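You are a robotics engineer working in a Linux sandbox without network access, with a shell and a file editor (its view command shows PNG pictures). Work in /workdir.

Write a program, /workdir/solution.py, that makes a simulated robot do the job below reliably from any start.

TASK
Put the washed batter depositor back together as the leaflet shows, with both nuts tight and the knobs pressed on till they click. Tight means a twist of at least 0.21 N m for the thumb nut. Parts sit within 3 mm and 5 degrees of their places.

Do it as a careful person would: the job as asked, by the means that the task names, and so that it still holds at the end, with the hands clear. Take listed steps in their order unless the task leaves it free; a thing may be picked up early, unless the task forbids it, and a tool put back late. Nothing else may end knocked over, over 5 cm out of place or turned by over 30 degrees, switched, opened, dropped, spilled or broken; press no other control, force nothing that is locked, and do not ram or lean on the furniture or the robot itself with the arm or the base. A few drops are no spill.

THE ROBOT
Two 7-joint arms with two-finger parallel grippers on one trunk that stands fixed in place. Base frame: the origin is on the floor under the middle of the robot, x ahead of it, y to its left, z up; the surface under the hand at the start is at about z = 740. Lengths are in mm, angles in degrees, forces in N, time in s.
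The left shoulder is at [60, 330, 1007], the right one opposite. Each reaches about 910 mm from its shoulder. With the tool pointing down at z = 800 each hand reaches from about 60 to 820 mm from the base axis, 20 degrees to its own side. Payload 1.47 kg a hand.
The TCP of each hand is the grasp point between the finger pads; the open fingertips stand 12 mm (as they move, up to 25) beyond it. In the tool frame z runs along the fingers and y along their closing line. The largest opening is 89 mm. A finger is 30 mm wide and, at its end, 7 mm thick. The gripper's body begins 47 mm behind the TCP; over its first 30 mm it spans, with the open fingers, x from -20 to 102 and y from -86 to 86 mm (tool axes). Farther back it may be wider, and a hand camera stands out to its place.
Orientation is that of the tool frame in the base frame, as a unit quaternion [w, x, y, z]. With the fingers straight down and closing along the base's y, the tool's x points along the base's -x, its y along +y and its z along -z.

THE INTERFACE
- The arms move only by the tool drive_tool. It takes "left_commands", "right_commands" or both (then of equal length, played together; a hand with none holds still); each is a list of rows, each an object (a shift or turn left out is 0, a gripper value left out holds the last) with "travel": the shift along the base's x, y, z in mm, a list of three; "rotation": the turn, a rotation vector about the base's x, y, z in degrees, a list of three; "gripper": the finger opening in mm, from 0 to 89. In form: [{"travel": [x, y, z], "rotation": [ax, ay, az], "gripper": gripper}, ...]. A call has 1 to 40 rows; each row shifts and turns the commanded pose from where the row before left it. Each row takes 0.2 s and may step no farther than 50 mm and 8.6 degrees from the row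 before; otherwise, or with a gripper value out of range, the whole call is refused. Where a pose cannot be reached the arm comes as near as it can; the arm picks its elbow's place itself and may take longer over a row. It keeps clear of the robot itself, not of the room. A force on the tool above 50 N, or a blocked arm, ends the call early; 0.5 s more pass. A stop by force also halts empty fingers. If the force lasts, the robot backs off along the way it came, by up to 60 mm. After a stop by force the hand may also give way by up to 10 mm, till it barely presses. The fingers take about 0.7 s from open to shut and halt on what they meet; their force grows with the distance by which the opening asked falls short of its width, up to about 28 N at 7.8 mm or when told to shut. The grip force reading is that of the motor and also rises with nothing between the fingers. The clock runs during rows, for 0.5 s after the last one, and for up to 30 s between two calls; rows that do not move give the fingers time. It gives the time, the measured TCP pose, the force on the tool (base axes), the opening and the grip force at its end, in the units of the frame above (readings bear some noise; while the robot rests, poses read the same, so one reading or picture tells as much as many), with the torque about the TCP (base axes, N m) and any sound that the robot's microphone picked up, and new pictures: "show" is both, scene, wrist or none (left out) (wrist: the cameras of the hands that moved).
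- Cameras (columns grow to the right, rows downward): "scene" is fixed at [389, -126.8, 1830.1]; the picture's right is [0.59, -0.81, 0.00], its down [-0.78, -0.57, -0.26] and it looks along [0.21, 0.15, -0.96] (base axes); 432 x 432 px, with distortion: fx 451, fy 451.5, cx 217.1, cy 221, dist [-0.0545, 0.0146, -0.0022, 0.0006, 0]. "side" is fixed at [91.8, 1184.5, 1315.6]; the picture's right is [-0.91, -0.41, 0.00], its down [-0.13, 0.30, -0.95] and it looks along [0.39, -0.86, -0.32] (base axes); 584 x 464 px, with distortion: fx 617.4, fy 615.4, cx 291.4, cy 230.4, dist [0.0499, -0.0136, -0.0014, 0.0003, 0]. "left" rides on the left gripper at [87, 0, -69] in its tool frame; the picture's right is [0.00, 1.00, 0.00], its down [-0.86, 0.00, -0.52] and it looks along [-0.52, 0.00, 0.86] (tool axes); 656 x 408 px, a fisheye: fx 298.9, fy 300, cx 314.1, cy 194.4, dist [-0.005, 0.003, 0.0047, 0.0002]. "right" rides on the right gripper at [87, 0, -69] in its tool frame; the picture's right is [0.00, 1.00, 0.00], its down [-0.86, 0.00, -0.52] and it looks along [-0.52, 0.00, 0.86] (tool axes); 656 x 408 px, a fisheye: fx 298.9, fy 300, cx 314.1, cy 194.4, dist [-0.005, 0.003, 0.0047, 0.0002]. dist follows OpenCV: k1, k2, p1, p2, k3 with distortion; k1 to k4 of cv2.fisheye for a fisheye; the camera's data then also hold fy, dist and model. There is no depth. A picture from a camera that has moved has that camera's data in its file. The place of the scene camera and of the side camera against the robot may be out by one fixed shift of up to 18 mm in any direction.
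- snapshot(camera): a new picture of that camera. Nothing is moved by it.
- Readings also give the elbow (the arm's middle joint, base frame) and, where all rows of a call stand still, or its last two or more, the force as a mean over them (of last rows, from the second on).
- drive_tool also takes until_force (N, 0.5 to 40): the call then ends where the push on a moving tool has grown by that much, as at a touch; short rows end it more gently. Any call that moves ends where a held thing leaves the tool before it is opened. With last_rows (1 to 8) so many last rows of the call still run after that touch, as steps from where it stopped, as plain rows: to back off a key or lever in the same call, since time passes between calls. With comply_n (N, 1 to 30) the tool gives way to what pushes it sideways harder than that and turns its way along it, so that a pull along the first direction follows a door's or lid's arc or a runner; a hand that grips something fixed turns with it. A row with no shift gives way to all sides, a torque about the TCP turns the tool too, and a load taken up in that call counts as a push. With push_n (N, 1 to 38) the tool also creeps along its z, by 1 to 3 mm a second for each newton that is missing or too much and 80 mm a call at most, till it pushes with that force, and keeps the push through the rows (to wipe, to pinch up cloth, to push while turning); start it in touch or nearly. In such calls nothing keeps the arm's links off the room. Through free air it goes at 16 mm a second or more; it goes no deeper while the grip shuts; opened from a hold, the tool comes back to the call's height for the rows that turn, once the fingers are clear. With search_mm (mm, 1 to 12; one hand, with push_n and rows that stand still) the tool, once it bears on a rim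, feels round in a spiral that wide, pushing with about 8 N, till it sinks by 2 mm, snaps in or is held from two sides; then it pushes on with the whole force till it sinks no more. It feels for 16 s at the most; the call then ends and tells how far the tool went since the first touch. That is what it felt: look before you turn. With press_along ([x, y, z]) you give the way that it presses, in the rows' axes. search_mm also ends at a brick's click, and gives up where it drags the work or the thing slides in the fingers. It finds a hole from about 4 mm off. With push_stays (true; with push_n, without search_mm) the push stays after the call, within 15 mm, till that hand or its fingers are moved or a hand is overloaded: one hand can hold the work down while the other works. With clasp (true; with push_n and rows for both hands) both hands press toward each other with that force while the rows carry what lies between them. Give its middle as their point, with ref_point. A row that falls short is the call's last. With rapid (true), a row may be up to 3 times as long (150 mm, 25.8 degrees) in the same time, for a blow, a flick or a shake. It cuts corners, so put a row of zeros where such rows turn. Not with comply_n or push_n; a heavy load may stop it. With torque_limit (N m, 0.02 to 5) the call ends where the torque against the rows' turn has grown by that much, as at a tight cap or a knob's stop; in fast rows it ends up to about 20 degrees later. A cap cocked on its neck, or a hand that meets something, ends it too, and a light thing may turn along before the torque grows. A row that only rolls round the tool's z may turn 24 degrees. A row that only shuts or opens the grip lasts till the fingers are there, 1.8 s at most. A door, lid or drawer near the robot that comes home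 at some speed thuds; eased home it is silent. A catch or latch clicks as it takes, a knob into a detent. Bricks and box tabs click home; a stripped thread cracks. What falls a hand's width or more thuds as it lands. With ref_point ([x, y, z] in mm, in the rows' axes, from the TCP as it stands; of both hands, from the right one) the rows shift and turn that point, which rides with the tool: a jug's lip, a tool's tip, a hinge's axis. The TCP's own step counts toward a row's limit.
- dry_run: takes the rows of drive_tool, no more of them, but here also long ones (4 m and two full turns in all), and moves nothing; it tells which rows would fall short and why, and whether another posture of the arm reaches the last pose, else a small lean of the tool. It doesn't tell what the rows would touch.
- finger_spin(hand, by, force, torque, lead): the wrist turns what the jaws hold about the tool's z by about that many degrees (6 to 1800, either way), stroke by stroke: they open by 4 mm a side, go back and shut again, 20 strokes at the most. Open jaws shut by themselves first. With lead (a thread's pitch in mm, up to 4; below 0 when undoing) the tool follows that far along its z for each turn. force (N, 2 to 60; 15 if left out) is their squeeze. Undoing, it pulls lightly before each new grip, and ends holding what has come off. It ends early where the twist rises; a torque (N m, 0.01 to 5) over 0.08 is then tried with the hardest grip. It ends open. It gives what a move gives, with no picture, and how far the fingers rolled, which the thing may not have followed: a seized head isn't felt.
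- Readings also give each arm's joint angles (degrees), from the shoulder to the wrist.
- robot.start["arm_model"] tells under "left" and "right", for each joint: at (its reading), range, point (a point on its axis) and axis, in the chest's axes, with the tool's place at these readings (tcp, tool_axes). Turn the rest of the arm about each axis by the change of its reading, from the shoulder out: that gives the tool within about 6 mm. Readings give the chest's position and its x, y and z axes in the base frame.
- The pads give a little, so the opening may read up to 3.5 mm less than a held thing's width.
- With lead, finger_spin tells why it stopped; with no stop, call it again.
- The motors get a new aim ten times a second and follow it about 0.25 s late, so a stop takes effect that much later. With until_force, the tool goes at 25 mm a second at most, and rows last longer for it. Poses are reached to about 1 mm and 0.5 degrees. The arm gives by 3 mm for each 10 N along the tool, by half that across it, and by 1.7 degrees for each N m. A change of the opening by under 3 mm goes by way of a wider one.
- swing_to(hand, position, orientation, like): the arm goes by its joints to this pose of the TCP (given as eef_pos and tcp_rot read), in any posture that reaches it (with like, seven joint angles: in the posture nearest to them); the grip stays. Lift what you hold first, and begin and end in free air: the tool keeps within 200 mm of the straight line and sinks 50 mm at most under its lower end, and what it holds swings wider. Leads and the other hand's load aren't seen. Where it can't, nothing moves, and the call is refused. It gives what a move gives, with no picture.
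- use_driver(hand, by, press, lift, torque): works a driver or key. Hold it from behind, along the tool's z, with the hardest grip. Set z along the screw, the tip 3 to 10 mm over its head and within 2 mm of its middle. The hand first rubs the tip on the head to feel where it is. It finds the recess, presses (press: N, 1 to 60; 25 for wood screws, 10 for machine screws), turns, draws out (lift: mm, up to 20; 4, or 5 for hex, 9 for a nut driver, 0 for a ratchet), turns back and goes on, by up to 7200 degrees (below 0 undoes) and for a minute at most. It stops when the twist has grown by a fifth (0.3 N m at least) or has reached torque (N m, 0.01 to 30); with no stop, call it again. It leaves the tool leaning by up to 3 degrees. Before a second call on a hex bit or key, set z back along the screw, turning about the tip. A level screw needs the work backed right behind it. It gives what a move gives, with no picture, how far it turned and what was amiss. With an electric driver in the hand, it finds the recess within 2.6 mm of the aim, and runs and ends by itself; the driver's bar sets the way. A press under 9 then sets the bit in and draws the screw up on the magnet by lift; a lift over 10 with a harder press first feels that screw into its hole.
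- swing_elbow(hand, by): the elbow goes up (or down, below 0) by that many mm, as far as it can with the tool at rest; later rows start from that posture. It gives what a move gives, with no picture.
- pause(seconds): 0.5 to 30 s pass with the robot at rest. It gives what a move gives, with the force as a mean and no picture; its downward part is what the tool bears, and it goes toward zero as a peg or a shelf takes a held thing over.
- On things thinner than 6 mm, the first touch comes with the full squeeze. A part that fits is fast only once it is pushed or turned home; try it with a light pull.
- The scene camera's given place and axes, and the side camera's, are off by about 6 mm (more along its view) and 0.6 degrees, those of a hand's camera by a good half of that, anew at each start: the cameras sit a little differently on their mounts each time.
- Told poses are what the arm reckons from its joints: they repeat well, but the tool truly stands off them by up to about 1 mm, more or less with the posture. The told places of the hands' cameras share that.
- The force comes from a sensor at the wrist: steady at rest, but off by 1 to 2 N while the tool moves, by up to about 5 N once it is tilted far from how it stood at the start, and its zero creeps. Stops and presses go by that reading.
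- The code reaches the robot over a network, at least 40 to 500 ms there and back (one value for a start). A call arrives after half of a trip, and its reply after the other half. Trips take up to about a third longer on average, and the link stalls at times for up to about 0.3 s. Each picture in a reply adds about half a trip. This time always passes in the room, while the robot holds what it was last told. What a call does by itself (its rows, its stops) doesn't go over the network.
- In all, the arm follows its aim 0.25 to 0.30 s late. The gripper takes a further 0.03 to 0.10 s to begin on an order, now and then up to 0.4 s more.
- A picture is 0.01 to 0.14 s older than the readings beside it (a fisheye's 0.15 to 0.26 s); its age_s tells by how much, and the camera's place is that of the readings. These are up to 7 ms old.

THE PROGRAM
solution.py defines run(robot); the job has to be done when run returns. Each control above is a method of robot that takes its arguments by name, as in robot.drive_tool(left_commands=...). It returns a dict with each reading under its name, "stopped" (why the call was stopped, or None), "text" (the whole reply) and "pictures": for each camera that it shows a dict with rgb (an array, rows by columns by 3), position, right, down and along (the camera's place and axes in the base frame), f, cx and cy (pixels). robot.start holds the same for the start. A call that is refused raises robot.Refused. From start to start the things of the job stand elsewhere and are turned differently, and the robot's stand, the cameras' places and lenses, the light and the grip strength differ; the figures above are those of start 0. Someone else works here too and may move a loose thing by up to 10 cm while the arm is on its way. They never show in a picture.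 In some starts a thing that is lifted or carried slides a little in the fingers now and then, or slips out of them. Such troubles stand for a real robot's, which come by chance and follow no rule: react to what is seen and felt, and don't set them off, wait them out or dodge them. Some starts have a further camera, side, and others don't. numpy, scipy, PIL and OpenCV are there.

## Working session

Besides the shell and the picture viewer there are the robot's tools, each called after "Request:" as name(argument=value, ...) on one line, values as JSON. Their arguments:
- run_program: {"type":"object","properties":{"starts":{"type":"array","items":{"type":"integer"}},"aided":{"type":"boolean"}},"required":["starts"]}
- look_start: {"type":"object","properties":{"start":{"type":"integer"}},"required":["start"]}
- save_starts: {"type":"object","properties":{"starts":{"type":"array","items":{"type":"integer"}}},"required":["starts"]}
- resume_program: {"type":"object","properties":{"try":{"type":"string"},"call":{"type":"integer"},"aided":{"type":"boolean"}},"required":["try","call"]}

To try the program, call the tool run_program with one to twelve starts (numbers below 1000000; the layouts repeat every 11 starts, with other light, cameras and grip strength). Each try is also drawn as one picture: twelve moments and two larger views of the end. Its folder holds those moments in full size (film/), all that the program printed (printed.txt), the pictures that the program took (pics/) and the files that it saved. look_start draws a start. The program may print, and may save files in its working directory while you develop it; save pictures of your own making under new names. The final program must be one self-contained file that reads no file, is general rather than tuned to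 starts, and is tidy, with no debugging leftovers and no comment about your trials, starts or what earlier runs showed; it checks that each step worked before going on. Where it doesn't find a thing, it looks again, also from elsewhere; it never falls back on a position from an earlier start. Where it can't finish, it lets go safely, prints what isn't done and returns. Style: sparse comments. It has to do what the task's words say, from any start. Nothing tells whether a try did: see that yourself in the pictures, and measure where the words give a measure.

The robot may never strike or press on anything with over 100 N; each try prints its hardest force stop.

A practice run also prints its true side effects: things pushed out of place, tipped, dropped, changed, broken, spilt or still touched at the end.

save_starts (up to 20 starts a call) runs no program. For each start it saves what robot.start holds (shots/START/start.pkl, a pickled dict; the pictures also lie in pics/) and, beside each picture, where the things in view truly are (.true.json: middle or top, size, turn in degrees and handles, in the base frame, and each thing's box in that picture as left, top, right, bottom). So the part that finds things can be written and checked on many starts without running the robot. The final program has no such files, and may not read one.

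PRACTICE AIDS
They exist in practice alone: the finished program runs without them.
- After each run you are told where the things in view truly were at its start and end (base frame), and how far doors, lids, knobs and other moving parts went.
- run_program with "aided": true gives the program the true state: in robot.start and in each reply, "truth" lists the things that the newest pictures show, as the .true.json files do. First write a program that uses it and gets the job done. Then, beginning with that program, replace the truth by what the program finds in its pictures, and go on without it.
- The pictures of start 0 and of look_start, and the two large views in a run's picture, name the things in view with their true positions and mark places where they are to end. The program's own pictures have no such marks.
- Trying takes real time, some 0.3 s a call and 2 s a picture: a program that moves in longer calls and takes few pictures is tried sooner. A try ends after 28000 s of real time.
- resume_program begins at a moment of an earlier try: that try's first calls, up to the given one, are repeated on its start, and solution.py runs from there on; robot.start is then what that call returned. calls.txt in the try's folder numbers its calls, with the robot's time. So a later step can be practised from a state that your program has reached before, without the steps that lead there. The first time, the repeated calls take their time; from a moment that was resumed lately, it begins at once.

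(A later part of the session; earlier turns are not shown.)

View /workdir/v/h.png

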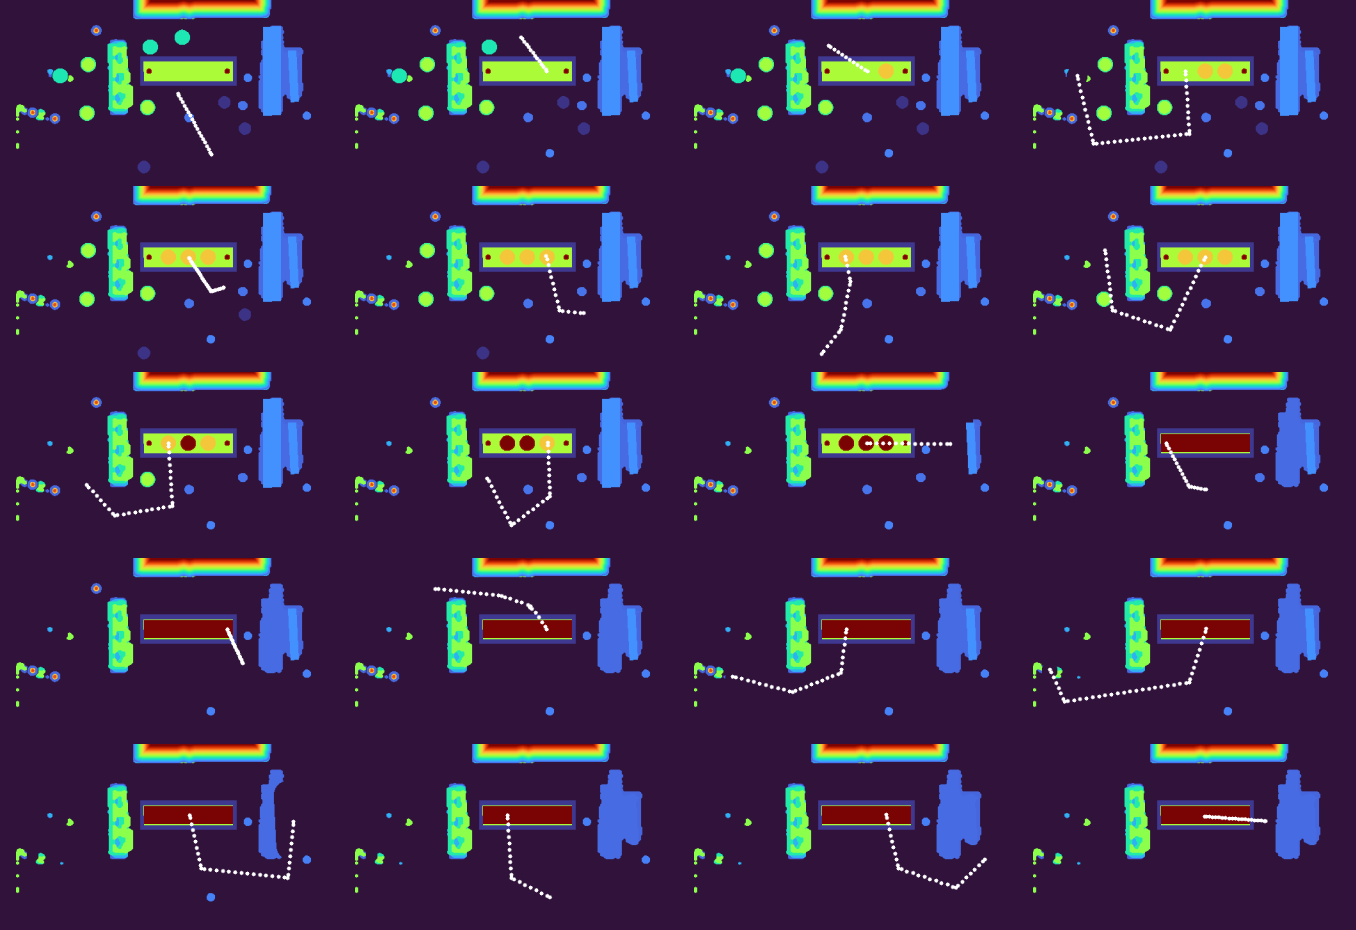

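```bash
cd /workdir && wc -l src/*.py dev.py && cat build.sh && cat src/a_geom.py
```

```text
  257 src/a_geom.py
  264 src/b_vision.py
  216 src/c_arm.py
  267 src/d_room.py
  202 src/e_plan.py
  187 src/f_job.py
  366 src/g_job.py
   81 dev.py
 1840 total
#!/bin/bash
# build.sh [UNTIL] [run call]
cd /workdir; cat src/[a-y]_*.py dev.py > solution.py
echo "UNTIL = '$1'" >> solution.py
if [ -n "$2" ]; then echo "RESUME = ('$2', $3)" >> solution.py; else echo "RESUME = None" >> solution.py; fi
python3 -m pyflakes solution.py 2>/dev/null; python3 -c "import ast;ast.parse(open('solution.py').read())"
"""Puts the batter depositor together with two arms and their wrist cameras."""
from collections import namedtuple

import cv2
import numpy as np
from scipy.optimize import linear_sum_assignment
from scipy.spatial.transform import Rotation

UP = np.array([0.0, 0.0, 1.0])
TABLE = 740.0
ZONE = (240.0, 960.0, -720.0, 780.0)


class Trouble(Exception):
    """A move, a grip or a check did not go as it should."""


# ---------------------------------------------------------------- geometry

def unit(v):
    return v / (np.linalg.norm(v, axis=-1, keepdims=True) + 1e-12)


def wrap(angle):
    return (angle + 180.0) % 360.0 - 180.0


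def pose(at=(0, 0, 0), turn=np.eye(3)):
    T = np.eye(4)
    T[:3, :3], T[:3, 3] = turn, at
    return T


def spin(vector):
    return Rotation.from_rotvec(vector, degrees=True).as_matrix()


def turn_of(R):
    return Rotation.from_matrix(R).as_rotvec(degrees=True)


def apply(T, points):
    return np.asarray(points) @ T[:3, :3].T + T[:3, 3]


def raised(T, by):
    return pose(UP * by) @ T


def lean_of(T):
    return np.degrees(np.arccos(np.clip(T[2, 2], -1, 1)))


def tool_axes(psi, tilt):
    """Fingers down, the camera toward the bearing psi, the fingers leaning that way by tilt."""
    u = np.array([np.cos(np.radians(psi)), np.sin(np.radians(psi)), 0.0])
    c, s = np.cos(np.radians(tilt)), np.sin(np.radians(tilt))
    return np.column_stack([u * c + UP * s, [u[1], -u[0], 0.0], u * s - UP * c])


def tool_angles(T):
    return (np.degrees(np.arctan2(T[0, 1], -T[1, 1])), np.degrees(np.arctan2(T[2, 0], -T[2, 2])))


def circle(r, z, x=0.0, y=0.0, n=40):
    a = np.arange(n) * 2 * np.pi / n
    return np.column_stack([x + r * np.cos(a), y + r * np.sin(a), np.full(n, float(z))])


def lathe(*profile, y=0.0):
    return np.vstack([circle(r, z, 0.0, y) for r, z in profile])


def block(xs, ys, zs):
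    return np.array([[x, y, z] for x in xs for y in ys for z in zs], float)


def slab(width, length, *zs):
    return block((-width / 2, width / 2), (-length / 2, length / 2), zs)


class Shape:
    """Convex solids that show, listed from the bottom up, round marks on them, and solids that hardly show."""

    def __init__(self, colour, solids, marks=(), faint=(), face=None):
        self.colour, self.solids, self.marks, self.bulk = colour, solids, marks, solids + list(faint)
        self.face = face or self
        self.points, self.all_points = np.vstack(solids), np.vstack(self.bulk)
        self.middle = (self.points.min(0) + self.points.max(0)) / 2
        self.radius = np.hypot(*self.points[:, :2].T).max()
        self.height = self.all_points[:, 2].max()

    def resting(self, level, lean=0.0, bearing=0.0):
        """Its pose on a level surface, with its middle over the origin."""
        R = spin(UP * bearing) @ spin([0, lean, 0])
        return pose([*-(R @ self.middle)[:2], level - (self.all_points @ R[2]).min()], R)

    def outline(self, T, eye, count=70):
        """Points of the edges seen from the eye, with their outward normals."""
        eye = apply(np.linalg.inv(T), eye)
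        w = unit(self.middle - eye)
        u = unit(np.cross(w, [0.6, 0.8, 0.01]))
        basis = np.column_stack([u, np.cross(w, u), w])

        def flat(points):
            q = (points - eye) @ basis
            return q[:, :2] / np.maximum(q[:, 2:], 1.0)

        def hull(points):
            return points[cv2.convexHull(np.float32(flat(points) * 100), returnPoints=False).ravel()]

        loops = [hull(s) for s in self.solids]
        edges = [(i, loop, 1) for i, loop in enumerate(loops)] + [(i, hull(m), -1) for i, m in self.marks]
        sides = [np.roll(loop, -1, 0) - loop for _, loop, _ in edges]
        lengths = [np.linalg.norm(s, axis=1) for s in sides]
        step = sum(n.sum() for n in lengths) / count
        points, normals = [], []
        for (i, loop, sign), side, length in zip(edges, sides, lengths):
            ends = np.cumsum(length)
            n = max(10, int(ends[-1] / step))
            s = (np.arange(n) + 0.5) * ends[-1] / n
            k = np.searchsorted(ends, s)
            p = loop[k] + side[k] * (1 - (ends[k] - s) / length[k])[:, None]
            normal = unit(np.cross(side[k], p - eye)) * sign
            probe, seen = flat(p + normal), np.ones(n, bool)
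            for j, other in enumerate(loops):
                if j > i or (j < i and self.colour and sign > 0):
                    a = flat(other)
                    d, q = np.roll(a, -1, 0) - a, probe[:, None] - a
                    seen &= (d[:, 0] * q[..., 1] - d[:, 1] * q[..., 0]).min(1) < 0
            points.append(p[seen])
            normals.append(normal[seen])
        return apply(T, np.vstack(points)), np.vstack(normals) @ T[:3, :3].T


PITCH, STUD = 62.0, 122.0
SHELF, POST_TOP, STUD_TOP = 66.0, 125.0, 149.0
SLOTS = (-PITCH, 0.0, PITCH)
POSTS = [lathe((7.5, 6), (7.5, POST_TOP), y=y) for y in (-STUD, STUD)]
STUDS = [lathe((4, POST_TOP), (4, STUD_TOP), y=y) for y in (-STUD, STUD)]
FRAME_TOPS = [slab(90.1, 300.2, 6.9), slab(60.4, 276.3, SHELF)]
FRAME = Shape('metal', FRAME_TOPS)
FRAME_EDGES = Shape(None, FRAME_TOPS + POSTS + STUDS,
                    [(1, circle(15.4, SHELF, 0, y)) for y in SLOTS]
                    + [(0, circle(3.6, 8.5, x, y)) for x in (-36, 36) for y in (-142, 142)])
RING = lathe((17.8, 0), (18.4, 0.6), (18.4, 5.2), (17.6, 6))
KNOB = lathe((12, 0.4), (12, 17.3), (8, 21))
SHAFT = lathe((7.5, 16), (7.5, 85))
PLATE_HOLES = [(0, circle(19.65, 8, 0, y)) for y in SLOTS]
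SHAPES = {
    'nozzle': Shape('teal', [lathe((5, 0), (15, 20), (15, 28)), lathe((22.9, 28), (22.9, 42.8), (21, 44))],
                    face=Shape(None, [lathe((23.2, 27.8), (23.2, 43.5), (20.8, 44))],
                               [(0, circle(19.6, 41.6)), (0, circle(7.8, 30.4))])),
    'ring': Shape('red', [RING], face=Shape(None, [RING], [(0, circle(7.8, 5.9))])),
    'barrel': Shape('white', [lathe((23, 45), (23, 50))], faint=[lathe((19, 0), (19, 64))],
                    face=Shape(None, [lathe((23.2, 43.7), (23.2, 50))])),
    'plate': Shape('metal', [slab(54, 276, 8.0)], PLATE_HOLES, [slab(54, 276, 0.0)],
                   Shape(None, [slab(54, 276, 0.0, 8.0)], PLATE_HOLES + [(0, circle(4.6, 8, 0, y)) for y in (-STUD, STUD)])),
    'nut': Shape('yellow', [lathe((8, 0), (8, 6)), lathe((13.6, 6.5), (13.6, 18))],
                 face=Shape(None, [circle(13.6, 17.9)], [(0, circle(4, 17.9))])),
    'piston': Shape('white', [lathe((15.5, 13), (15.5, 16)), SHAFT], faint=[lathe((15.5, 0), (15.5, 13)), lathe((4, 85), (4, 105))],
                    face=Shape(None, [lathe((15.4, 13.8), (15.4, 16.3)), SHAFT, lathe((4, 85), (4, 104.3)), circle(2.8, 104.8)])),
    'bar': Shape('dark', [slab(24, 160, 0.0, 8.0)],
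                 face=Shape(None, [slab(24, 160, 0.0, 8.0)], [(0, circle(4.5, 8, 0, y)) for y in SLOTS])),
    'knob': Shape('red', [KNOB], face=Shape(None, [KNOB])),
}

GLASS = Shape(None, [lathe((19, 0), (19, 43)), lathe((23.2, 43.7), (23.2, 50))])
IN_PLACE = {'ring': Shape(None, [circle(7.8, 5.9)]),
            'piston': Shape(None, [lathe((7.5, 66), (7.5, 85)), lathe((4, 85), (4, 104.3)), circle(2.8, 104.8)])}

# width, grip: the part's width and height where it is gripped; floor: what the fingers stay above; depth: most pad
# beyond the grip; tilt: most lean of the tool when fitting; seat: the part's height on the frame; entry: length of
# the fit; slots: its places along the frame; leans: how it may lie once it has fallen
Spec = namedtuple('Spec', 'width grip floor depth tilt seat entry slots leans')
SPECS = {
    'nozzle': Spec(46, 38.0, 28, 8, 62, 38.0, 28, SLOTS, (59, 180)),
    'ring': Spec(37, 4.5, 0, 3, 13, 69.0, 13, SLOTS, ()),
    'barrel': Spec(38, 58.0, 50, 7, 36, 75.0, 7, SLOTS, (85, 180)),
    'plate': Spec(54, 4.0, -9, 7, 36, 125.0, 24, (0.0,), ()),
    'nut': Spec(28, 12.0, 3, 7, 0, 133.0, 16, (-STUD, STUD), (49, 90, 180)),
    'piston': Spec(15, 78.0, 65, 11, 42, 75.0, 64, SLOTS, (96,)),
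    'bar': Spec(24, 4.0, -9, 7, 36, 160.0, 20, (0.0,), ()),
    'knob': Spec(24, 12.0, 1, 9, 36, 168.0, 12, SLOTS, (90, 180)),
}
FALLEN_GRIPS = {'nozzle': (46, 36.0), 'barrel': (46, 47.0), 'nut': (28, 12.0), 'piston': (15, 72.0), 'knob': (24, 10.0)}
FLAT, FASTENERS = ('plate', 'bar'), ('nut', 'knob')
# points at which a part shows its own colour from above
BARE = {'nozzle': circle(13, 31), 'ring': circle(11, 6), 'barrel': circle(21.3, 50), 'nut': circle(8.5, 18), 'knob': circle(5, 21),
        'piston': block([0], [0], np.arange(70, 100, 2)),
        'plate': block((-18, 0, 18), (-105, -92, -31, 31, 92, 105), [8]), 'bar': block((-7, 0, 7), (-73, -45, -18, 18, 45, 73), [8])}
REST_TOP = 16.0


# ---------------------------------------------------------------- the gripper

CAMERA_MOUNT = pose((86.7, -0.1, -69.56), np.array([[0, -0.8558, -0.5173], [1, 0, 0], [0, -0.5173, 0.8558]]))


def fingertip(width):
    """How far the fingertips stand beyond the TCP at this opening."""
    return np.sqrt(55.0 ** 2 - (35.465 - (88.8 - width) / 2) ** 2) - 30.0


def gripper_boxes(width):
    """The fingers' boxes and the body's boxes in the tool frame, as (x, y, z) ranges."""
    y, z = width / 2, fingertip(width)
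    finger = [((-15.3, 15.3), (y, y + 7.5), (z - 38, z)),
              ((-9, 9), (y + 7, y + 14.5), (z - 38, z - 9)),
              ((-15, 15), (y, y + 22), (z - 50, z - 36)),
              ((-15, 15), (y + 8, min(y + 51, 87)), (-66, z - 47))]
    fingers = finger + [(xs, (-ys[1], -ys[0]), zs) for xs, ys, zs in finger]
    body = [((-24, 27), (-50, 50), (-100, -49)), ((-38, 38), (-52, 52), (-150, -100)), ((-61, -30), (-17, 17), (-122, -82)),
            ((72, 111), (-15, 15), (-96, -56)), ((30, 80), (-9, 9), (-130, -78)), ((-46, 46), (-54, 54), (-290, -150))]
    return fingers, body


def skin(box, step):
    """Points spread over the faces of a box."""
    ticks = [np.linspace(a, b, int(np.ceil((b - a) / step)) + 1) for a, b in box]
    points = np.stack(np.meshgrid(*ticks), -1).reshape(-1, 3)
    return points[(np.isclose(points, points.min(0)) | np.isclose(points, points.max(0))).any(1)]


FINGER_LINES = [((-15.2, 0.4, -33), (-15.2, 0.4, -5), (0, -1, 0), 12),
                ((-11, 0.4, -0.7), (11, 0.4, -0.7), (0, -1, 0), 12),
                ((15.0, 3, -1.3), (15.0, 6, -1.3), (0, 0, 1), 4),
                ((15.45, 7.3, -2), (15.45, 7.3, -9), (0, 1, 0), 5),
                ((7.5, 14.3, -15), (7.5, 14.3, -27), (0, 1, 0), 7)]


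def finger_edges(width):
    """The fingers' edges that the hand's own camera sees, with their outward normals."""
    tip = np.array([0, width / 2 - 0.004 * (88.8 - width), fingertip(width)])
    points, normals = [], []
    for mirror in (np.array([1, 1, 1.0]), np.array([1, -1, 1.0])):
        for a, b, out, n in FINGER_LINES:
            p = (np.linspace(a, b, n) + tip) * mirror
            normal = unit(np.cross(p[-1] - p[0], p - CAMERA_MOUNT[:3, 3]))
            points.append(p)
            normals.append(normal * np.sign(normal @ (out * mirror))[:, None])
    return np.vstack(points), np.vstack(normals)


def hold(kind, width, height, tilt, limits):
    """The tool's pose in a part's frame for a grip at this tilt, with as much pad on the part as the limits allow.

    Each limit is the tool's tilt over a surface and the grip's height above that surface."""
    side, depth = np.meshgrid(np.arange(-14, 14.1, 0.5), np.arange(0.5, SPECS[kind].depth + 0.1, 0.5))
    worth = np.minimum(15.3 - abs(side), 10) * depth - 0.01 * abs(side)
    for angle, room in limits:
        t = np.radians(angle)
        worth *= 15.3 * abs(np.sin(t)) + side * np.sin(t) + depth * np.cos(t) < room - 1.49
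    if not worth.any():
        return None
    R, k = tool_axes(90 if kind in FLAT else 0, tilt), worth.argmax()
    return pose(UP * height - R @ [side.flat[k], 0, fingertip(width) - depth.flat[k]], R)
```

```bash
cd /workdir && cat src/b_vision.py
```

```text
# ---------------------------------------------------------------- seeing

def ramp(value, low, high):
    return np.clip((value - low) / (high - low), 0, 1)


def sample(image, uv, how=cv2.INTER_LINEAR):
    flat = np.float32(uv).reshape(-1, 1, 2)
    out = [cv2.remap(image, flat[i:i + 30000], None, how) for i in range(0, len(flat), 30000)]
    return np.concatenate(out).reshape(uv.shape[:-1] + image.shape[2:])


class View:
    """One picture of a hand's camera, with its colours sorted."""

    def __init__(self, picture, width, fix=np.eye(4)):
        u, _, vt = np.linalg.svd(np.column_stack([picture[k] for k in ('right', 'down', 'along')]))
        self.told = pose(picture['position'], u @ vt)
        self.tool = self.told @ np.linalg.inv(CAMERA_MOUNT)
        self.focal = np.array([picture['f'], picture.get('fy', picture['f'])])
        self.centre = np.array([picture['cx'], picture['cy']])
        self.dist, self.width = picture['dist'], width
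        self.mount(fix)
        self.sort_colours(picture['rgb'])
        self.mask_hand()

    def mount(self, fix):
        self.camera = self.told @ fix
        self.eye = self.camera[:3, 3]

    def project(self, points):
        q = (points - self.eye) @ self.camera[:3, :3]
        r = np.hypot(q[..., 0], q[..., 1]) + 1e-9
        t = np.minimum(np.arctan2(r, q[..., 2]), 1.5)
        k, t2 = self.dist, t * t
        bent = t * (1 + t2 * (k[0] + t2 * (k[1] + t2 * (k[2] + t2 * k[3]))))
        return q[..., :2] * (bent / r)[..., None] * self.focal + self.centre

    def pixel(self, point):
        """The size in mm of a pixel at this point."""
        return np.linalg.norm(point - self.eye) / self.focal[0]

    def sort_colours(self, rgb):
        image = cv2.GaussianBlur(np.float32(rgb), (0, 0), 0.7)
        few = image[::4, ::4].reshape(-1, 3)
        blue = few[(few[:, 2] > 1.25 * few[:, 0]) & (few[:, 2] > 1.08 * few[:, 1]) & (few[:, 2] > 25)]
        mat = np.median(blue, 0) if len(blue) > 200 else np.array([80.0, 105.0, 135.0])
        self.image = np.float32(image / mat * [0.6, 0.78, 1.0])
        r, g, b = np.moveaxis(self.image + 0.02, 2, 0)
        red = ramp(1 - g / r, 0.3, 0.5) * ramp(1 - b / r, 0.2, 0.4) * ramp(r, 0.2, 0.3)
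        yellow = ramp(1 - b / g, 0.3, 0.5) * ramp(r / g, 0.9, 1.05) * (1 - red) * ramp(r, 0.15, 0.25)
        teal = ramp(1 - r / g, 0.3, 0.48) * ramp(g / b, 0.78, 0.88) * ramp(g, 0.08, 0.13)
        grey = ramp(r / b, 0.7, 0.9) * (1 - red) * (1 - yellow)
        maps = dict(red=red, yellow=yellow, teal=teal, white=grey * ramp(r, 0.55, 0.9), metal=grey * ramp(r, 0.5, 0.75),
                    dark=ramp(r, 0.5, 0.3) * ramp(r / b, 0.65, 0.85) * (1 - red),
                    mat=ramp(r / b, 0.86, 0.76) * ramp(g / b, 0.95, 0.88) * (1 - teal) * ramp(b, 0.2, 0.3))
        self.maps = {name: np.uint8(share * 255) for name, share in maps.items()}

    def mask_hand(self):
        rows, cols = np.indices(self.image.shape[:2])
        clear = np.uint8(np.hypot(cols - self.centre[0], rows - self.centre[1]) < 1.04 * self.focal[0])
        clear[:3], clear[-3:] = 0, 0
        fingers, body = gripper_boxes(self.width)
        for box in fingers + body[:1]:
            outline = cv2.convexHull(np.int32(self.project(apply(self.tool, skin(box, 12)))))
            cv2.fillConvexPoly(clear, outline, 0)
        self.clear = cv2.erode(clear, np.ones((5, 5), np.uint8))

    def shows(self, points):
        return sample(self.clear, self.project(points)) > 0

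    def has(self, colour, points):
        uv = self.project(points)
        return sample(self.maps[colour], uv) / 255 * sample(self.clear, uv)

    def edges(self, points, normals, reach, colour=None):
        """Pixels and normals of the points, how far out the nearest edges lie, and which were found."""
        uv = self.project(points)
        along = unit(self.project(points + 0.1 * np.cross(normals, unit(points - self.eye))) - uv)
        n = np.column_stack([along[:, 1], -along[:, 0]])
        n *= np.sign(((self.project(points + 0.1 * normals) - uv) * n).sum(1))[:, None]
        s = np.arange(-np.ceil(reach) - 2, np.ceil(reach) + 2.1, 0.5)
        at = (uv[:, None, None] + s[:, None, None] * n[:, None, None]
              + np.arange(-1, 2)[:, None] * along[:, None, None])
        profile = sample(self.image, at, cv2.INTER_CUBIC).mean(2)
        change = np.linalg.norm(profile[:, 5:-3] - profile[:, 3:-5], axis=2)
        if colour:
            share = sample(self.maps[colour], at).mean(2) / 255
            change = np.sqrt(change) * np.maximum(share[:, 1:-7] - share[:, 7:-1], 0)
        peak = np.ones(change.shape, bool)
        peak[:, 1:] &= change[:, 1:] >= change[:, :-1]
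        peak[:, :-1] &= change[:, :-1] >= change[:, 1:]
        k = np.argmax(change * peak * np.exp(-0.5 * (s[4:-4] / reach) ** 2), axis=1)
        each = np.arange(len(k))
        window = profile[each[:, None], k[:, None] + np.arange(9)]
        step = window[:, 0] - window[:, -1]
        mix = ((window - window[:, -1:]) * step[:, None]).sum(2) / ((step ** 2).sum(1)[:, None] + 1e-9)
        off = s[k] + 0.5 * (np.clip(mix, 0, 1).sum(1) - 0.5)
        found = (change[each, k] > (0.08 if colour else 0.04)) & (np.linalg.norm(step, axis=1) > 0.08)
        return uv, n, off, found


SLIDE = np.eye(6)[:2]
SLIDE_AND_TURN = np.eye(6)[[0, 1, 5]]
FREE = np.eye(6)[:5]


def fit(shape, T, views, moves=SLIDE, reaches=(4, 2, 1, 0.7), stiff=0.02):
    """Moves the pose till the outline lies on the pictures' edges. Gives it and the share that does."""
    total, match = np.zeros(len(moves)), 0.0
    for reach in reaches:
        middle = apply(T, shape.middle)
        rows, offs, seen = [], [], 0
        for view in views:
            points, normals = shape.outline(T, view.eye, 90 + int(shape.radius))
            shown = view.shows(points)
            seen += max(shown.sum(), 0.5 * len(points))
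            if shown.sum() < 8:
                continue
            points, normals, size = points[shown], normals[shown], view.pixel(middle)
            uv, n, off, found = view.edges(points, normals, max(1.5, reach / size), shape.colour)
            speed = moves[:, None, :3] + np.cross(np.radians(moves[:, None, 3:]), points - middle)
            slope = ((view.project(points + 0.05 * speed) - uv) * n).sum(2).T / 0.05
            scale = max(0.6, reach / size / 3)
            rows.append(slope[found] / scale)
            offs.append(off[found] / scale)
        if not rows:
            return T, 0.0
        A, off, x = np.vstack(rows), np.concatenate(offs), np.zeros(len(moves))
        for _ in range(5):
            # blur makes a coloured thing look a little smaller
            b = off - (np.clip(np.median(off - A @ x), -1.7, 0) if shape.colour and len(off) else 0)
            w = 1 / (1 + (b - A @ x) ** 2)
            x = np.linalg.solve((A.T * w) @ A + np.eye(len(x)) * stiff, (A.T * w) @ b - stiff * total)
        total += x
        twist = x @ moves
        T = pose(middle + twist[:3], spin(twist[3:])) @ pose(-middle) @ T
        match = (abs(b - A @ x) < 1.3).sum() / seen
    return T, match


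def search(view, shape, rest, zone, least=0.4):
    """Places where the shape, lying as in the pose rest, shows in its colour: (score, pose), best first."""
    hits, tile = [], 60.0
    ticks = np.arange(-tile / 2, tile / 2, 2.5 if shape.radius < 50 else 4.0)
    grid = block(ticks, ticks, [0.0])
    probes = apply(rest, shape.middle + 0.8 * (shape.points[::7] - shape.middle))
    tiles = block(np.arange(zone[0], zone[1], tile) + tile / 2, np.arange(zone[2], zone[3], tile) + tile / 2, [0.0])
    coarse = block(ticks[1::4], ticks[1::4], [0.0])
    worth = view.has(shape.colour, tiles[:, None, None] + coarse[:, None] + probes).mean(2).max(1) > 0.25
    for centre in tiles[worth]:
        size = view.pixel(centre + rest[:3, 3])
        if size > 0.09 * shape.radius + 0.7:
            continue
        points, normals = shape.outline(pose(centre) @ rest, view.eye, 36 + int(shape.radius / 3))
        margin = max(1.8 + shape.radius / 60, 1.4 * size)
        inner, outer = points - margin * normals, points + margin * normals
        near = grid[view.has(shape.colour, grid[:, None] + inner[::5]).mean(1) > least]
        if len(near):
            weight = np.exp(8 * (normals @ normals.T - 1)).sum(1) ** -0.7
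            score = (view.has(shape.colour, near[:, None] + inner)
                     * (1 - view.has(shape.colour, near[:, None] + outer))) @ weight / weight.sum()
            hits += [(s, centre + p) for s, p in zip(score, near) if s > least]
    best = []
    for s, p in sorted(hits, key=lambda hit: -hit[0]):
        if all(np.linalg.norm(p - q) > 15 for _, q in best):
            best.append((s, p))
    return [(s, pose(p) @ rest) for s, p in best]


def search_flat(view, shape, level, barred):
    """Likely poses of a flat part that lies at this level under the camera, from the edges in a straightened picture."""
    ticks = np.arange(-330, 330, 2.0)
    plane = block(ticks, ticks, [0.0]).reshape(len(ticks), -1, 3) + [*view.eye[:2], level + shape.height]
    uv = view.project(plane)
    top = cv2.GaussianBlur(sample(view.image, uv), (0, 0), 0.8)
    usable = cv2.erode(sample(view.clear, uv) * ~barred(plane), np.ones((5, 5), np.uint8))
    gx, gy = np.gradient(top, axis=(0, 1))
    slopes = [np.linalg.norm(gx * np.cos(a) + gy * np.sin(a), axis=2) for a in np.arange(12) * np.pi / 12]
    edges = [np.pad(cv2.dilate(np.uint16(40 * ramp(slopes[k] - 2 * slopes[k - 6], 0.004, 0.025)) * usable, np.ones((2, 2))), 80)
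             for k in range(12)]
    hits = []
    for yaw in range(0, 180, 3):
        T = pose(turn=spin(UP * yaw))
        points, normals = shape.face.outline(T, UP * 1e4, 70)
        ways = np.rint(np.arctan2(normals[:, 1], normals[:, 0]) * 12 / np.pi).astype(int) % 12
        score = sum(edges[k][i:i + len(ticks), j:j + len(ticks)] for (i, j), k in zip(np.rint(points[:, :2] / 2).astype(int) + 80, ways))
        k = np.unravel_index(score.argmax(), score.shape)
        hits.append((score[k] / 40 / len(points), pose(plane[k] - UP * shape.height) @ T))
    best = []
    for score, T in sorted(hits, key=lambda hit: -hit[0]):
        if score > 0.3 and all(np.linalg.norm((T - other)[:3, 3]) > 12 for other in best):
            best.append(T)
    return best[:4]


def mount_fix(x):
    return pose(x[:3], spin(x[3:6]))


def camera_shift(finger_views):
    """A first guess of the camera's place on the hand, from where the dark fingers show."""
    shifts = block(np.arange(-7.5, 7.6, 0.75), np.arange(-7.5, 7.6, 0.75), np.arange(-18, 18.1, 1.0))
    score = np.zeros(len(shifts))
    for view in finger_views:
        view.mount(np.eye(4))
        points, normals = finger_edges(view.width)
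        points, normals = apply(view.tool, points[::2]), normals[::2] @ view.tool[:3, :3].T
        moved = points - (shifts @ view.told[:3, :3].T)[:, None]
        inner, outer = (sample(view.maps['mat'], view.project(moved + d * normals)) / 255 for d in (-0.8, 0.8))
        score += (outer * (1 - inner)).sum(1)
    return shifts[np.argmax(score)]


def calibrate(frame, frame_views, finger_views):
    """How the camera sits on the hand and where the frame stands for this arm, and the share of edges that agree."""
    def placed(x):
        return pose(frame[:3, 3] + x[7:10], spin(UP * x[10]) @ frame[:3, :3])

    def sightings(x, reach, finger_reach):
        found = []
        for view in finger_views:
            view.mount(mount_fix(x))
            points, normals = finger_edges(view.width)
            points, normals = apply(view.tool, points), normals @ view.tool[:3, :3].T
            uv, n, off, ok = view.edges(points, normals, finger_reach)
            found.append((view, None, points[ok], (uv + off[:, None] * n)[ok], n[ok]))
        for i, view in enumerate(frame_views if reach else ()):
            view.mount(mount_fix(x))
            T = pose(x[11 + 3 * i:14 + 3 * i]) @ placed(x)
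            points, normals = FRAME_EDGES.outline(T, view.eye, 420)
            uv, n, off, ok = view.edges(points, normals, reach)
            local = apply(np.linalg.inv(T), points)
            ok &= view.shows(points) & (np.hypot(local[:, 0], abs(local[:, 1]) - STUD) > 9)
            found.append((view, i, local[ok], (uv + off[:, None] * n)[ok], n[ok]))
        return found

    def errors(x, found):
        out, fix, T = [], mount_fix(x), placed(x)
        for view, i, points, uv, n in found:
            view.mount(fix)
            points = points if i is None else apply(T, points) + x[11 + 3 * i:14 + 3 * i]
            out.append(((view.project(points) - uv) * n).sum(1) + (x[6] if i is None else 0))
        return np.concatenate(out)

    x = np.zeros(11 + 3 * len(frame_views))
    x[:3] = camera_shift(finger_views)
    for reach, finger_reach in ((0, 4), (10, 4), (6, 4), (4, 3), (3, 3), (2, 2), (2, 2)):
        found, soft = sightings(x, reach, finger_reach), max(0.4, (reach or finger_reach) / 5)
        prior = np.r_[[0.02] * 3, [0.2 if reach else 100] * 3, 2, 0.01, 0.01, 5, 0.01, [3] * (len(x) - 11)]

        e, step = errors(x, found), np.zeros(len(x))
        A = np.column_stack([(errors(x + d, found) - e) / 0.01 for d in np.eye(len(x)) * 0.01])
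        for _ in range(12):
            w = 1 / (1 + ((e + A @ step) / soft) ** 2)
            step = -np.linalg.solve((A.T * w) @ A + np.diag(prior ** 2), (A.T * w) @ e + prior ** 2 * x)
        x = x + step
    agree = np.mean(abs(errors(x, found)) < 0.7)
    for view in frame_views + finger_views:
        view.mount(mount_fix(x))
        view.mask_hand()
    return mount_fix(x), placed(x), agree
```

```bash
cd /workdir && cat src/c_arm.py
```

```text
# ---------------------------------------------------------------- moving

REACH = 645.5
REST_JOINTS = (0, -10, 0, 110, 0, 85, 0)


class Arm:
    """One arm: its kinematics, its moves and its camera."""

    def __init__(self, job, side):
        self.job, self.robot, self.side = job, job.robot, side
        self.sign = 1 if side == 'left' else -1
        model, chest = job.robot.start['arm_model'][side], np.array(job.robot.start['chest position'])
        self.zero, self.limits = np.array(model['at']), np.array(model['range'])
        self.pivots, self.axes = np.array(model['point']) + chest, unit(np.array(model['axis']))
        self.home = pose(np.array(model['tcp']) + chest, np.array(model['tool_axes']).T)
        self.shoulder = self.pivots[0]
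        self.rest = pose((480, self.sign * 330, 1060), tool_axes(0, 0))
        self.fix, self.frame, self.opening, self.parked, self.clicked = np.eye(4), None, 89.0, False, False
        self.elbow_limit = self.sign * self.reading('elbow')[1]

    def reading(self, name):
        return np.array(self.job.last[f'{self.side}_{name}'], float)

    @property
    def other(self):
        return self.job.arms[self.sign < 0]

    @property
    def tool(self):
        return pose(self.reading('eef_pos'), Rotation.from_quat(np.roll(self.reading('tcp_rot'), -1)).as_matrix())

    @property
    def width(self):
        return float(self.reading('width'))

    def forward(self, joints):
        T, pivots, axes = np.eye(4), [], []
        for pivot, axis, R in zip(self.pivots, self.axes, spin(self.axes * (joints - self.zero)[:, None])):
            pivots.append(apply(T, pivot))
            axes.append(T[:3, :3] @ axis)
            T = T @ pose(pivot - R @ pivot, R)
        return T @ self.home, np.array(pivots), np.array(axes)

    def solve(self, joints, goal, swivel=0.0):
        """The joints nearest to these for a pose, the elbow swung by swivel, and the joints' places."""
        for i in range(5):
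            T, pivots, axes = self.forward(joints)
            miss = np.r_[(goal - T)[:3, 3] / 1000, np.radians(turn_of(goal[:3, :3] @ T[:3, :3].T))]
            if i and np.linalg.norm(miss) < 5e-4:
                return joints, pivots
            J = np.vstack([np.cross(axes, (T[:3, 3] - pivots) / 1000).T, axes.T])
            joints = joints + np.degrees(J.T @ np.linalg.solve(J @ J.T + 1e-5 * np.eye(6), miss))
            if swivel and not i:
                null = np.linalg.svd(J)[2][-1]
                moved = self.swivel(self.forward(joints + null)[1]) - self.swivel(self.forward(joints)[1])
                joints = joints + null * np.clip(swivel / moved, -12, 12)
        return None, None

    def swivel(self, pivots):
        """How far the elbow is swung from its highest place toward the robot's middle."""
        line, elbow = unit(pivots[5] - pivots[0]), pivots[3] - pivots[0]
        up = unit(UP - line[2] * line)
        return -self.sign * np.degrees(np.arctan2(elbow @ np.cross(up, line), elbow @ up))

    def reaches(self, tools):
        """For an array of tool poses: the wrist's distance, its bearing and the places of wrist and elbow."""
        z = tools[..., :3, 2]
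        flange = tools[..., :3, 3] - 247 * z - self.shoulder
        wrist = flange - 76 * unit(flange - (flange * z).sum(-1, keepdims=True) * z)
        far, line = np.linalg.norm(wrist, axis=-1), unit(wrist)
        along = np.clip((far ** 2 + 298 ** 2 - 351 ** 2) / (2 * far), -298, 298)[..., None]
        elbow = line * along + unit(UP - line[..., 2:] * line) * np.sqrt(298 ** 2 - along ** 2)
        return far, np.degrees(np.arctan2(flange[..., 1], flange[..., 0])), wrist + self.shoulder, elbow + self.shoulder

    def drawn_in(self, T):
        """The pose, moved toward the shoulder if it is out of reach."""
        beyond = self.reaches(T)[0] - REACH
        return pose(unit((self.shoulder - T[:3, 3]) * [1, 1, 0]) * 1.1 * beyond) @ T if beyond > 0 else T

    def sweep(self, keys, step=40.0):
        """Tool poses, one for each row, from the first key through the others."""
        poses, roll = [], self.sign * self.reading('joint angles')[6]
        for a, b in zip(keys, keys[1:]):
            ends = []
            for T, guess in ((a, roll), (b, 0.0)):
                psi, tilt = tool_angles(T)
                near = self.reaches(T)[1] + guess
                ends.append(np.r_[T[:3, 3], near + wrap(psi - near), tilt, turn_of(tool_axes(psi, tilt).T @ T[:3, :3])])
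            change, roll = ends[1] - ends[0], ends[1][3] - self.reaches(b)[1]
            size = max(np.linalg.norm(change[:3]) / step, (np.hypot(*change[3:5]) + np.linalg.norm(change[5:])) / 8)
            pace = np.minimum(1, np.minimum(np.arange(int(size) + 2), np.arange(int(size) + 2)[::-1]) + 0.5)
            for u in np.cumsum(pace) / pace.sum():
                x = ends[0] + change * u
                poses.append(self.drawn_in(pose(x[:3], tool_axes(x[3], x[4]) @ spin(x[5:]))))
            poses.append(poses[-1])
        return poses

    def can(self, poses):
        """Whether the joints allow these poses one after the other, with the elbow kept up."""
        joints = self.reading('joint angles')
        pivots = self.forward(joints)[1]
        for T in poses:
            joints, pivots = self.solve(joints, T, np.clip(10 - self.swivel(pivots), -8, 8) * (abs(joints[1]) > 22))
            if joints is None or self.strained(joints):
                return False
        return True

    def drive(self, rows, **options):
        self.parked = False
        self.job.last = self.robot.drive_tool(**{self.side + '_commands': rows}, **options)
        self.clicked |= any(word in self.job.last['text'] for word in ('snap', 'click'))
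        if self.job.load and 'left the tool' in (self.job.last['stopped'] or ''):
            raise Trouble('it slipped from the fingers')
        return self.job.last['stopped']

    def run(self, poses, **options):
        """Plays poses as rows from where the tool stands. Tells why it stopped early, if it did."""
        chain = [self.tool] + list(poses)
        rows = [dict(travel=(b - a)[:3, 3].tolist(), rotation=turn_of(b[:3, :3] @ a[:3, :3].T).tolist())
                for a, b in zip(chain, chain[1:])]
        for i in range(0, len(rows), 40):
            if self.drive(rows[i:i + 40], **options):
                return self.job.last['stopped']

    def shift(self, by, step=25.0, **options):
        n = int(np.ceil(np.linalg.norm(by) / step + 1e-6))
        for i in range(0, n, 40):
            if self.drive([dict(travel=(np.array(by) / n).tolist())] * min(40, n - i), **options):
                return self.job.last['stopped']

    def rise(self, by, step=15.0, **options):
        T = self.tool
        return self.run([self.drawn_in(raised(T, h)) for h in np.linspace(0, by, 2 + int(abs(by) / step))[1:]], **options)

    def settle(self, goal, within=0.3):
        """Nudges the tool till it reads as the goal."""
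        force = self.reading('wrist_force')
        for i in range(9):
            T, slack = self.tool, within + 0.06 * i
            shift, turn = (goal - T)[:3, 3], turn_of(goal[:3, :3] @ T[:3, :3].T)
            if np.linalg.norm(shift * [1, 1, 0.4]) < slack and np.linalg.norm(turn) < 0.7 * slack:
                return
            if np.linalg.norm(shift) > 15 or np.linalg.norm(turn) > 5:
                raise Trouble('the arm fell short')
            stopped = self.drive([dict(travel=shift.tolist(), rotation=turn.tolist()), {}])
            if stopped or np.linalg.norm(self.reading('wrist_force') - force) > 8:
                raise Trouble('the hand met something')

    def grip(self, opening):
        self.opening = float(np.clip(opening, 0, 89))
        self.drive([dict(gripper=self.opening)])

    def look(self):
        self.drive([{}, {}], show='wrist')
        return View(self.job.last['pictures'][self.side], self.width, self.fix)

    def swing_to(self, joints):
        """Takes the posture nearest to these joints, with the tool ending where it stands. Tells whether it could."""
        try:
            self.job.last = self.robot.swing_to(hand=self.side, position=self.reading('eef_pos').tolist(),
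                                                orientation=self.reading('tcp_rot').tolist(), like=list(map(float, joints)))
        except self.robot.Refused:
            return False
        return True

    def swing(self, aim=10.0):
        """Swings the elbow to just inside its highest place, without winding the shoulder up."""
        for _ in range(4):
            joints = self.reading('joint angles')
            goal, pivots, _ = self.forward(joints)
            start, bearing = self.swivel(pivots), self.reaches(goal)[1]
            if abs(aim - start) < 5:
                return
            for share in np.minimum(np.arange(1, 15) / 10, 1):
                after, places = self.solve(joints, goal, start + share * np.clip(aim - start, -22, 22) - self.swivel(pivots))
                if after is None or self.strained(after) or abs(after[0] - bearing) > max(75, abs(joints[0] - bearing)):
                    break
                joints, pivots = after, places
            if abs(self.swivel(pivots) - start) < 2:
                return
            if not self.swing_to(joints):
                self.job.last = self.robot.swing_elbow(hand=self.side, by=100)
                return

    def strained(self, joints):
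        return (abs(joints - self.limits.mean(1)) > np.ptp(self.limits, axis=1) / 2 - 3).any()

    def glide(self, goal, step=40.0):
        if np.abs(self.tool - goal).max() > 1.5 or np.abs(self.tool - goal)[:3, :3].max() > 0.03:
            if self.run(self.sweep([self.tool, goal], step)):
                raise Trouble(self.job.last['stopped'])

    def follow(self, poses):
        """Plays poses as rows, and stops on the way to swing the elbow up where it strays."""
        stuck = False
        while len(poses):
            joints, n = self.reading('joint angles'), 0
            limit = max(self.elbow_limit, self.sign * self.reading('elbow')[1]) + 6
            for T in poses:
                joints, pivots = self.solve(joints, T)
                if joints is None or self.strained(joints) or self.sign * pivots[3, 1] > limit:
                    break
                if n > 1 and not -30 < self.swivel(pivots) < 50:
                    break
                n += 1
            if n == 0 and stuck:
                raise Trouble('the arm cannot go that way')
            if n and self.run(poses[:n]):
                raise Trouble(self.job.last['stopped'])
            poses, stuck = poses[n:], n == 0
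            swivel = self.swivel(self.forward(self.reading('joint angles'))[1])
            if len(poses) or not -12 < swivel < 32 or self.sign * self.reading('elbow')[1] > self.elbow_limit:
                self.swing(30 if stuck and swivel > 4 else 10)
```

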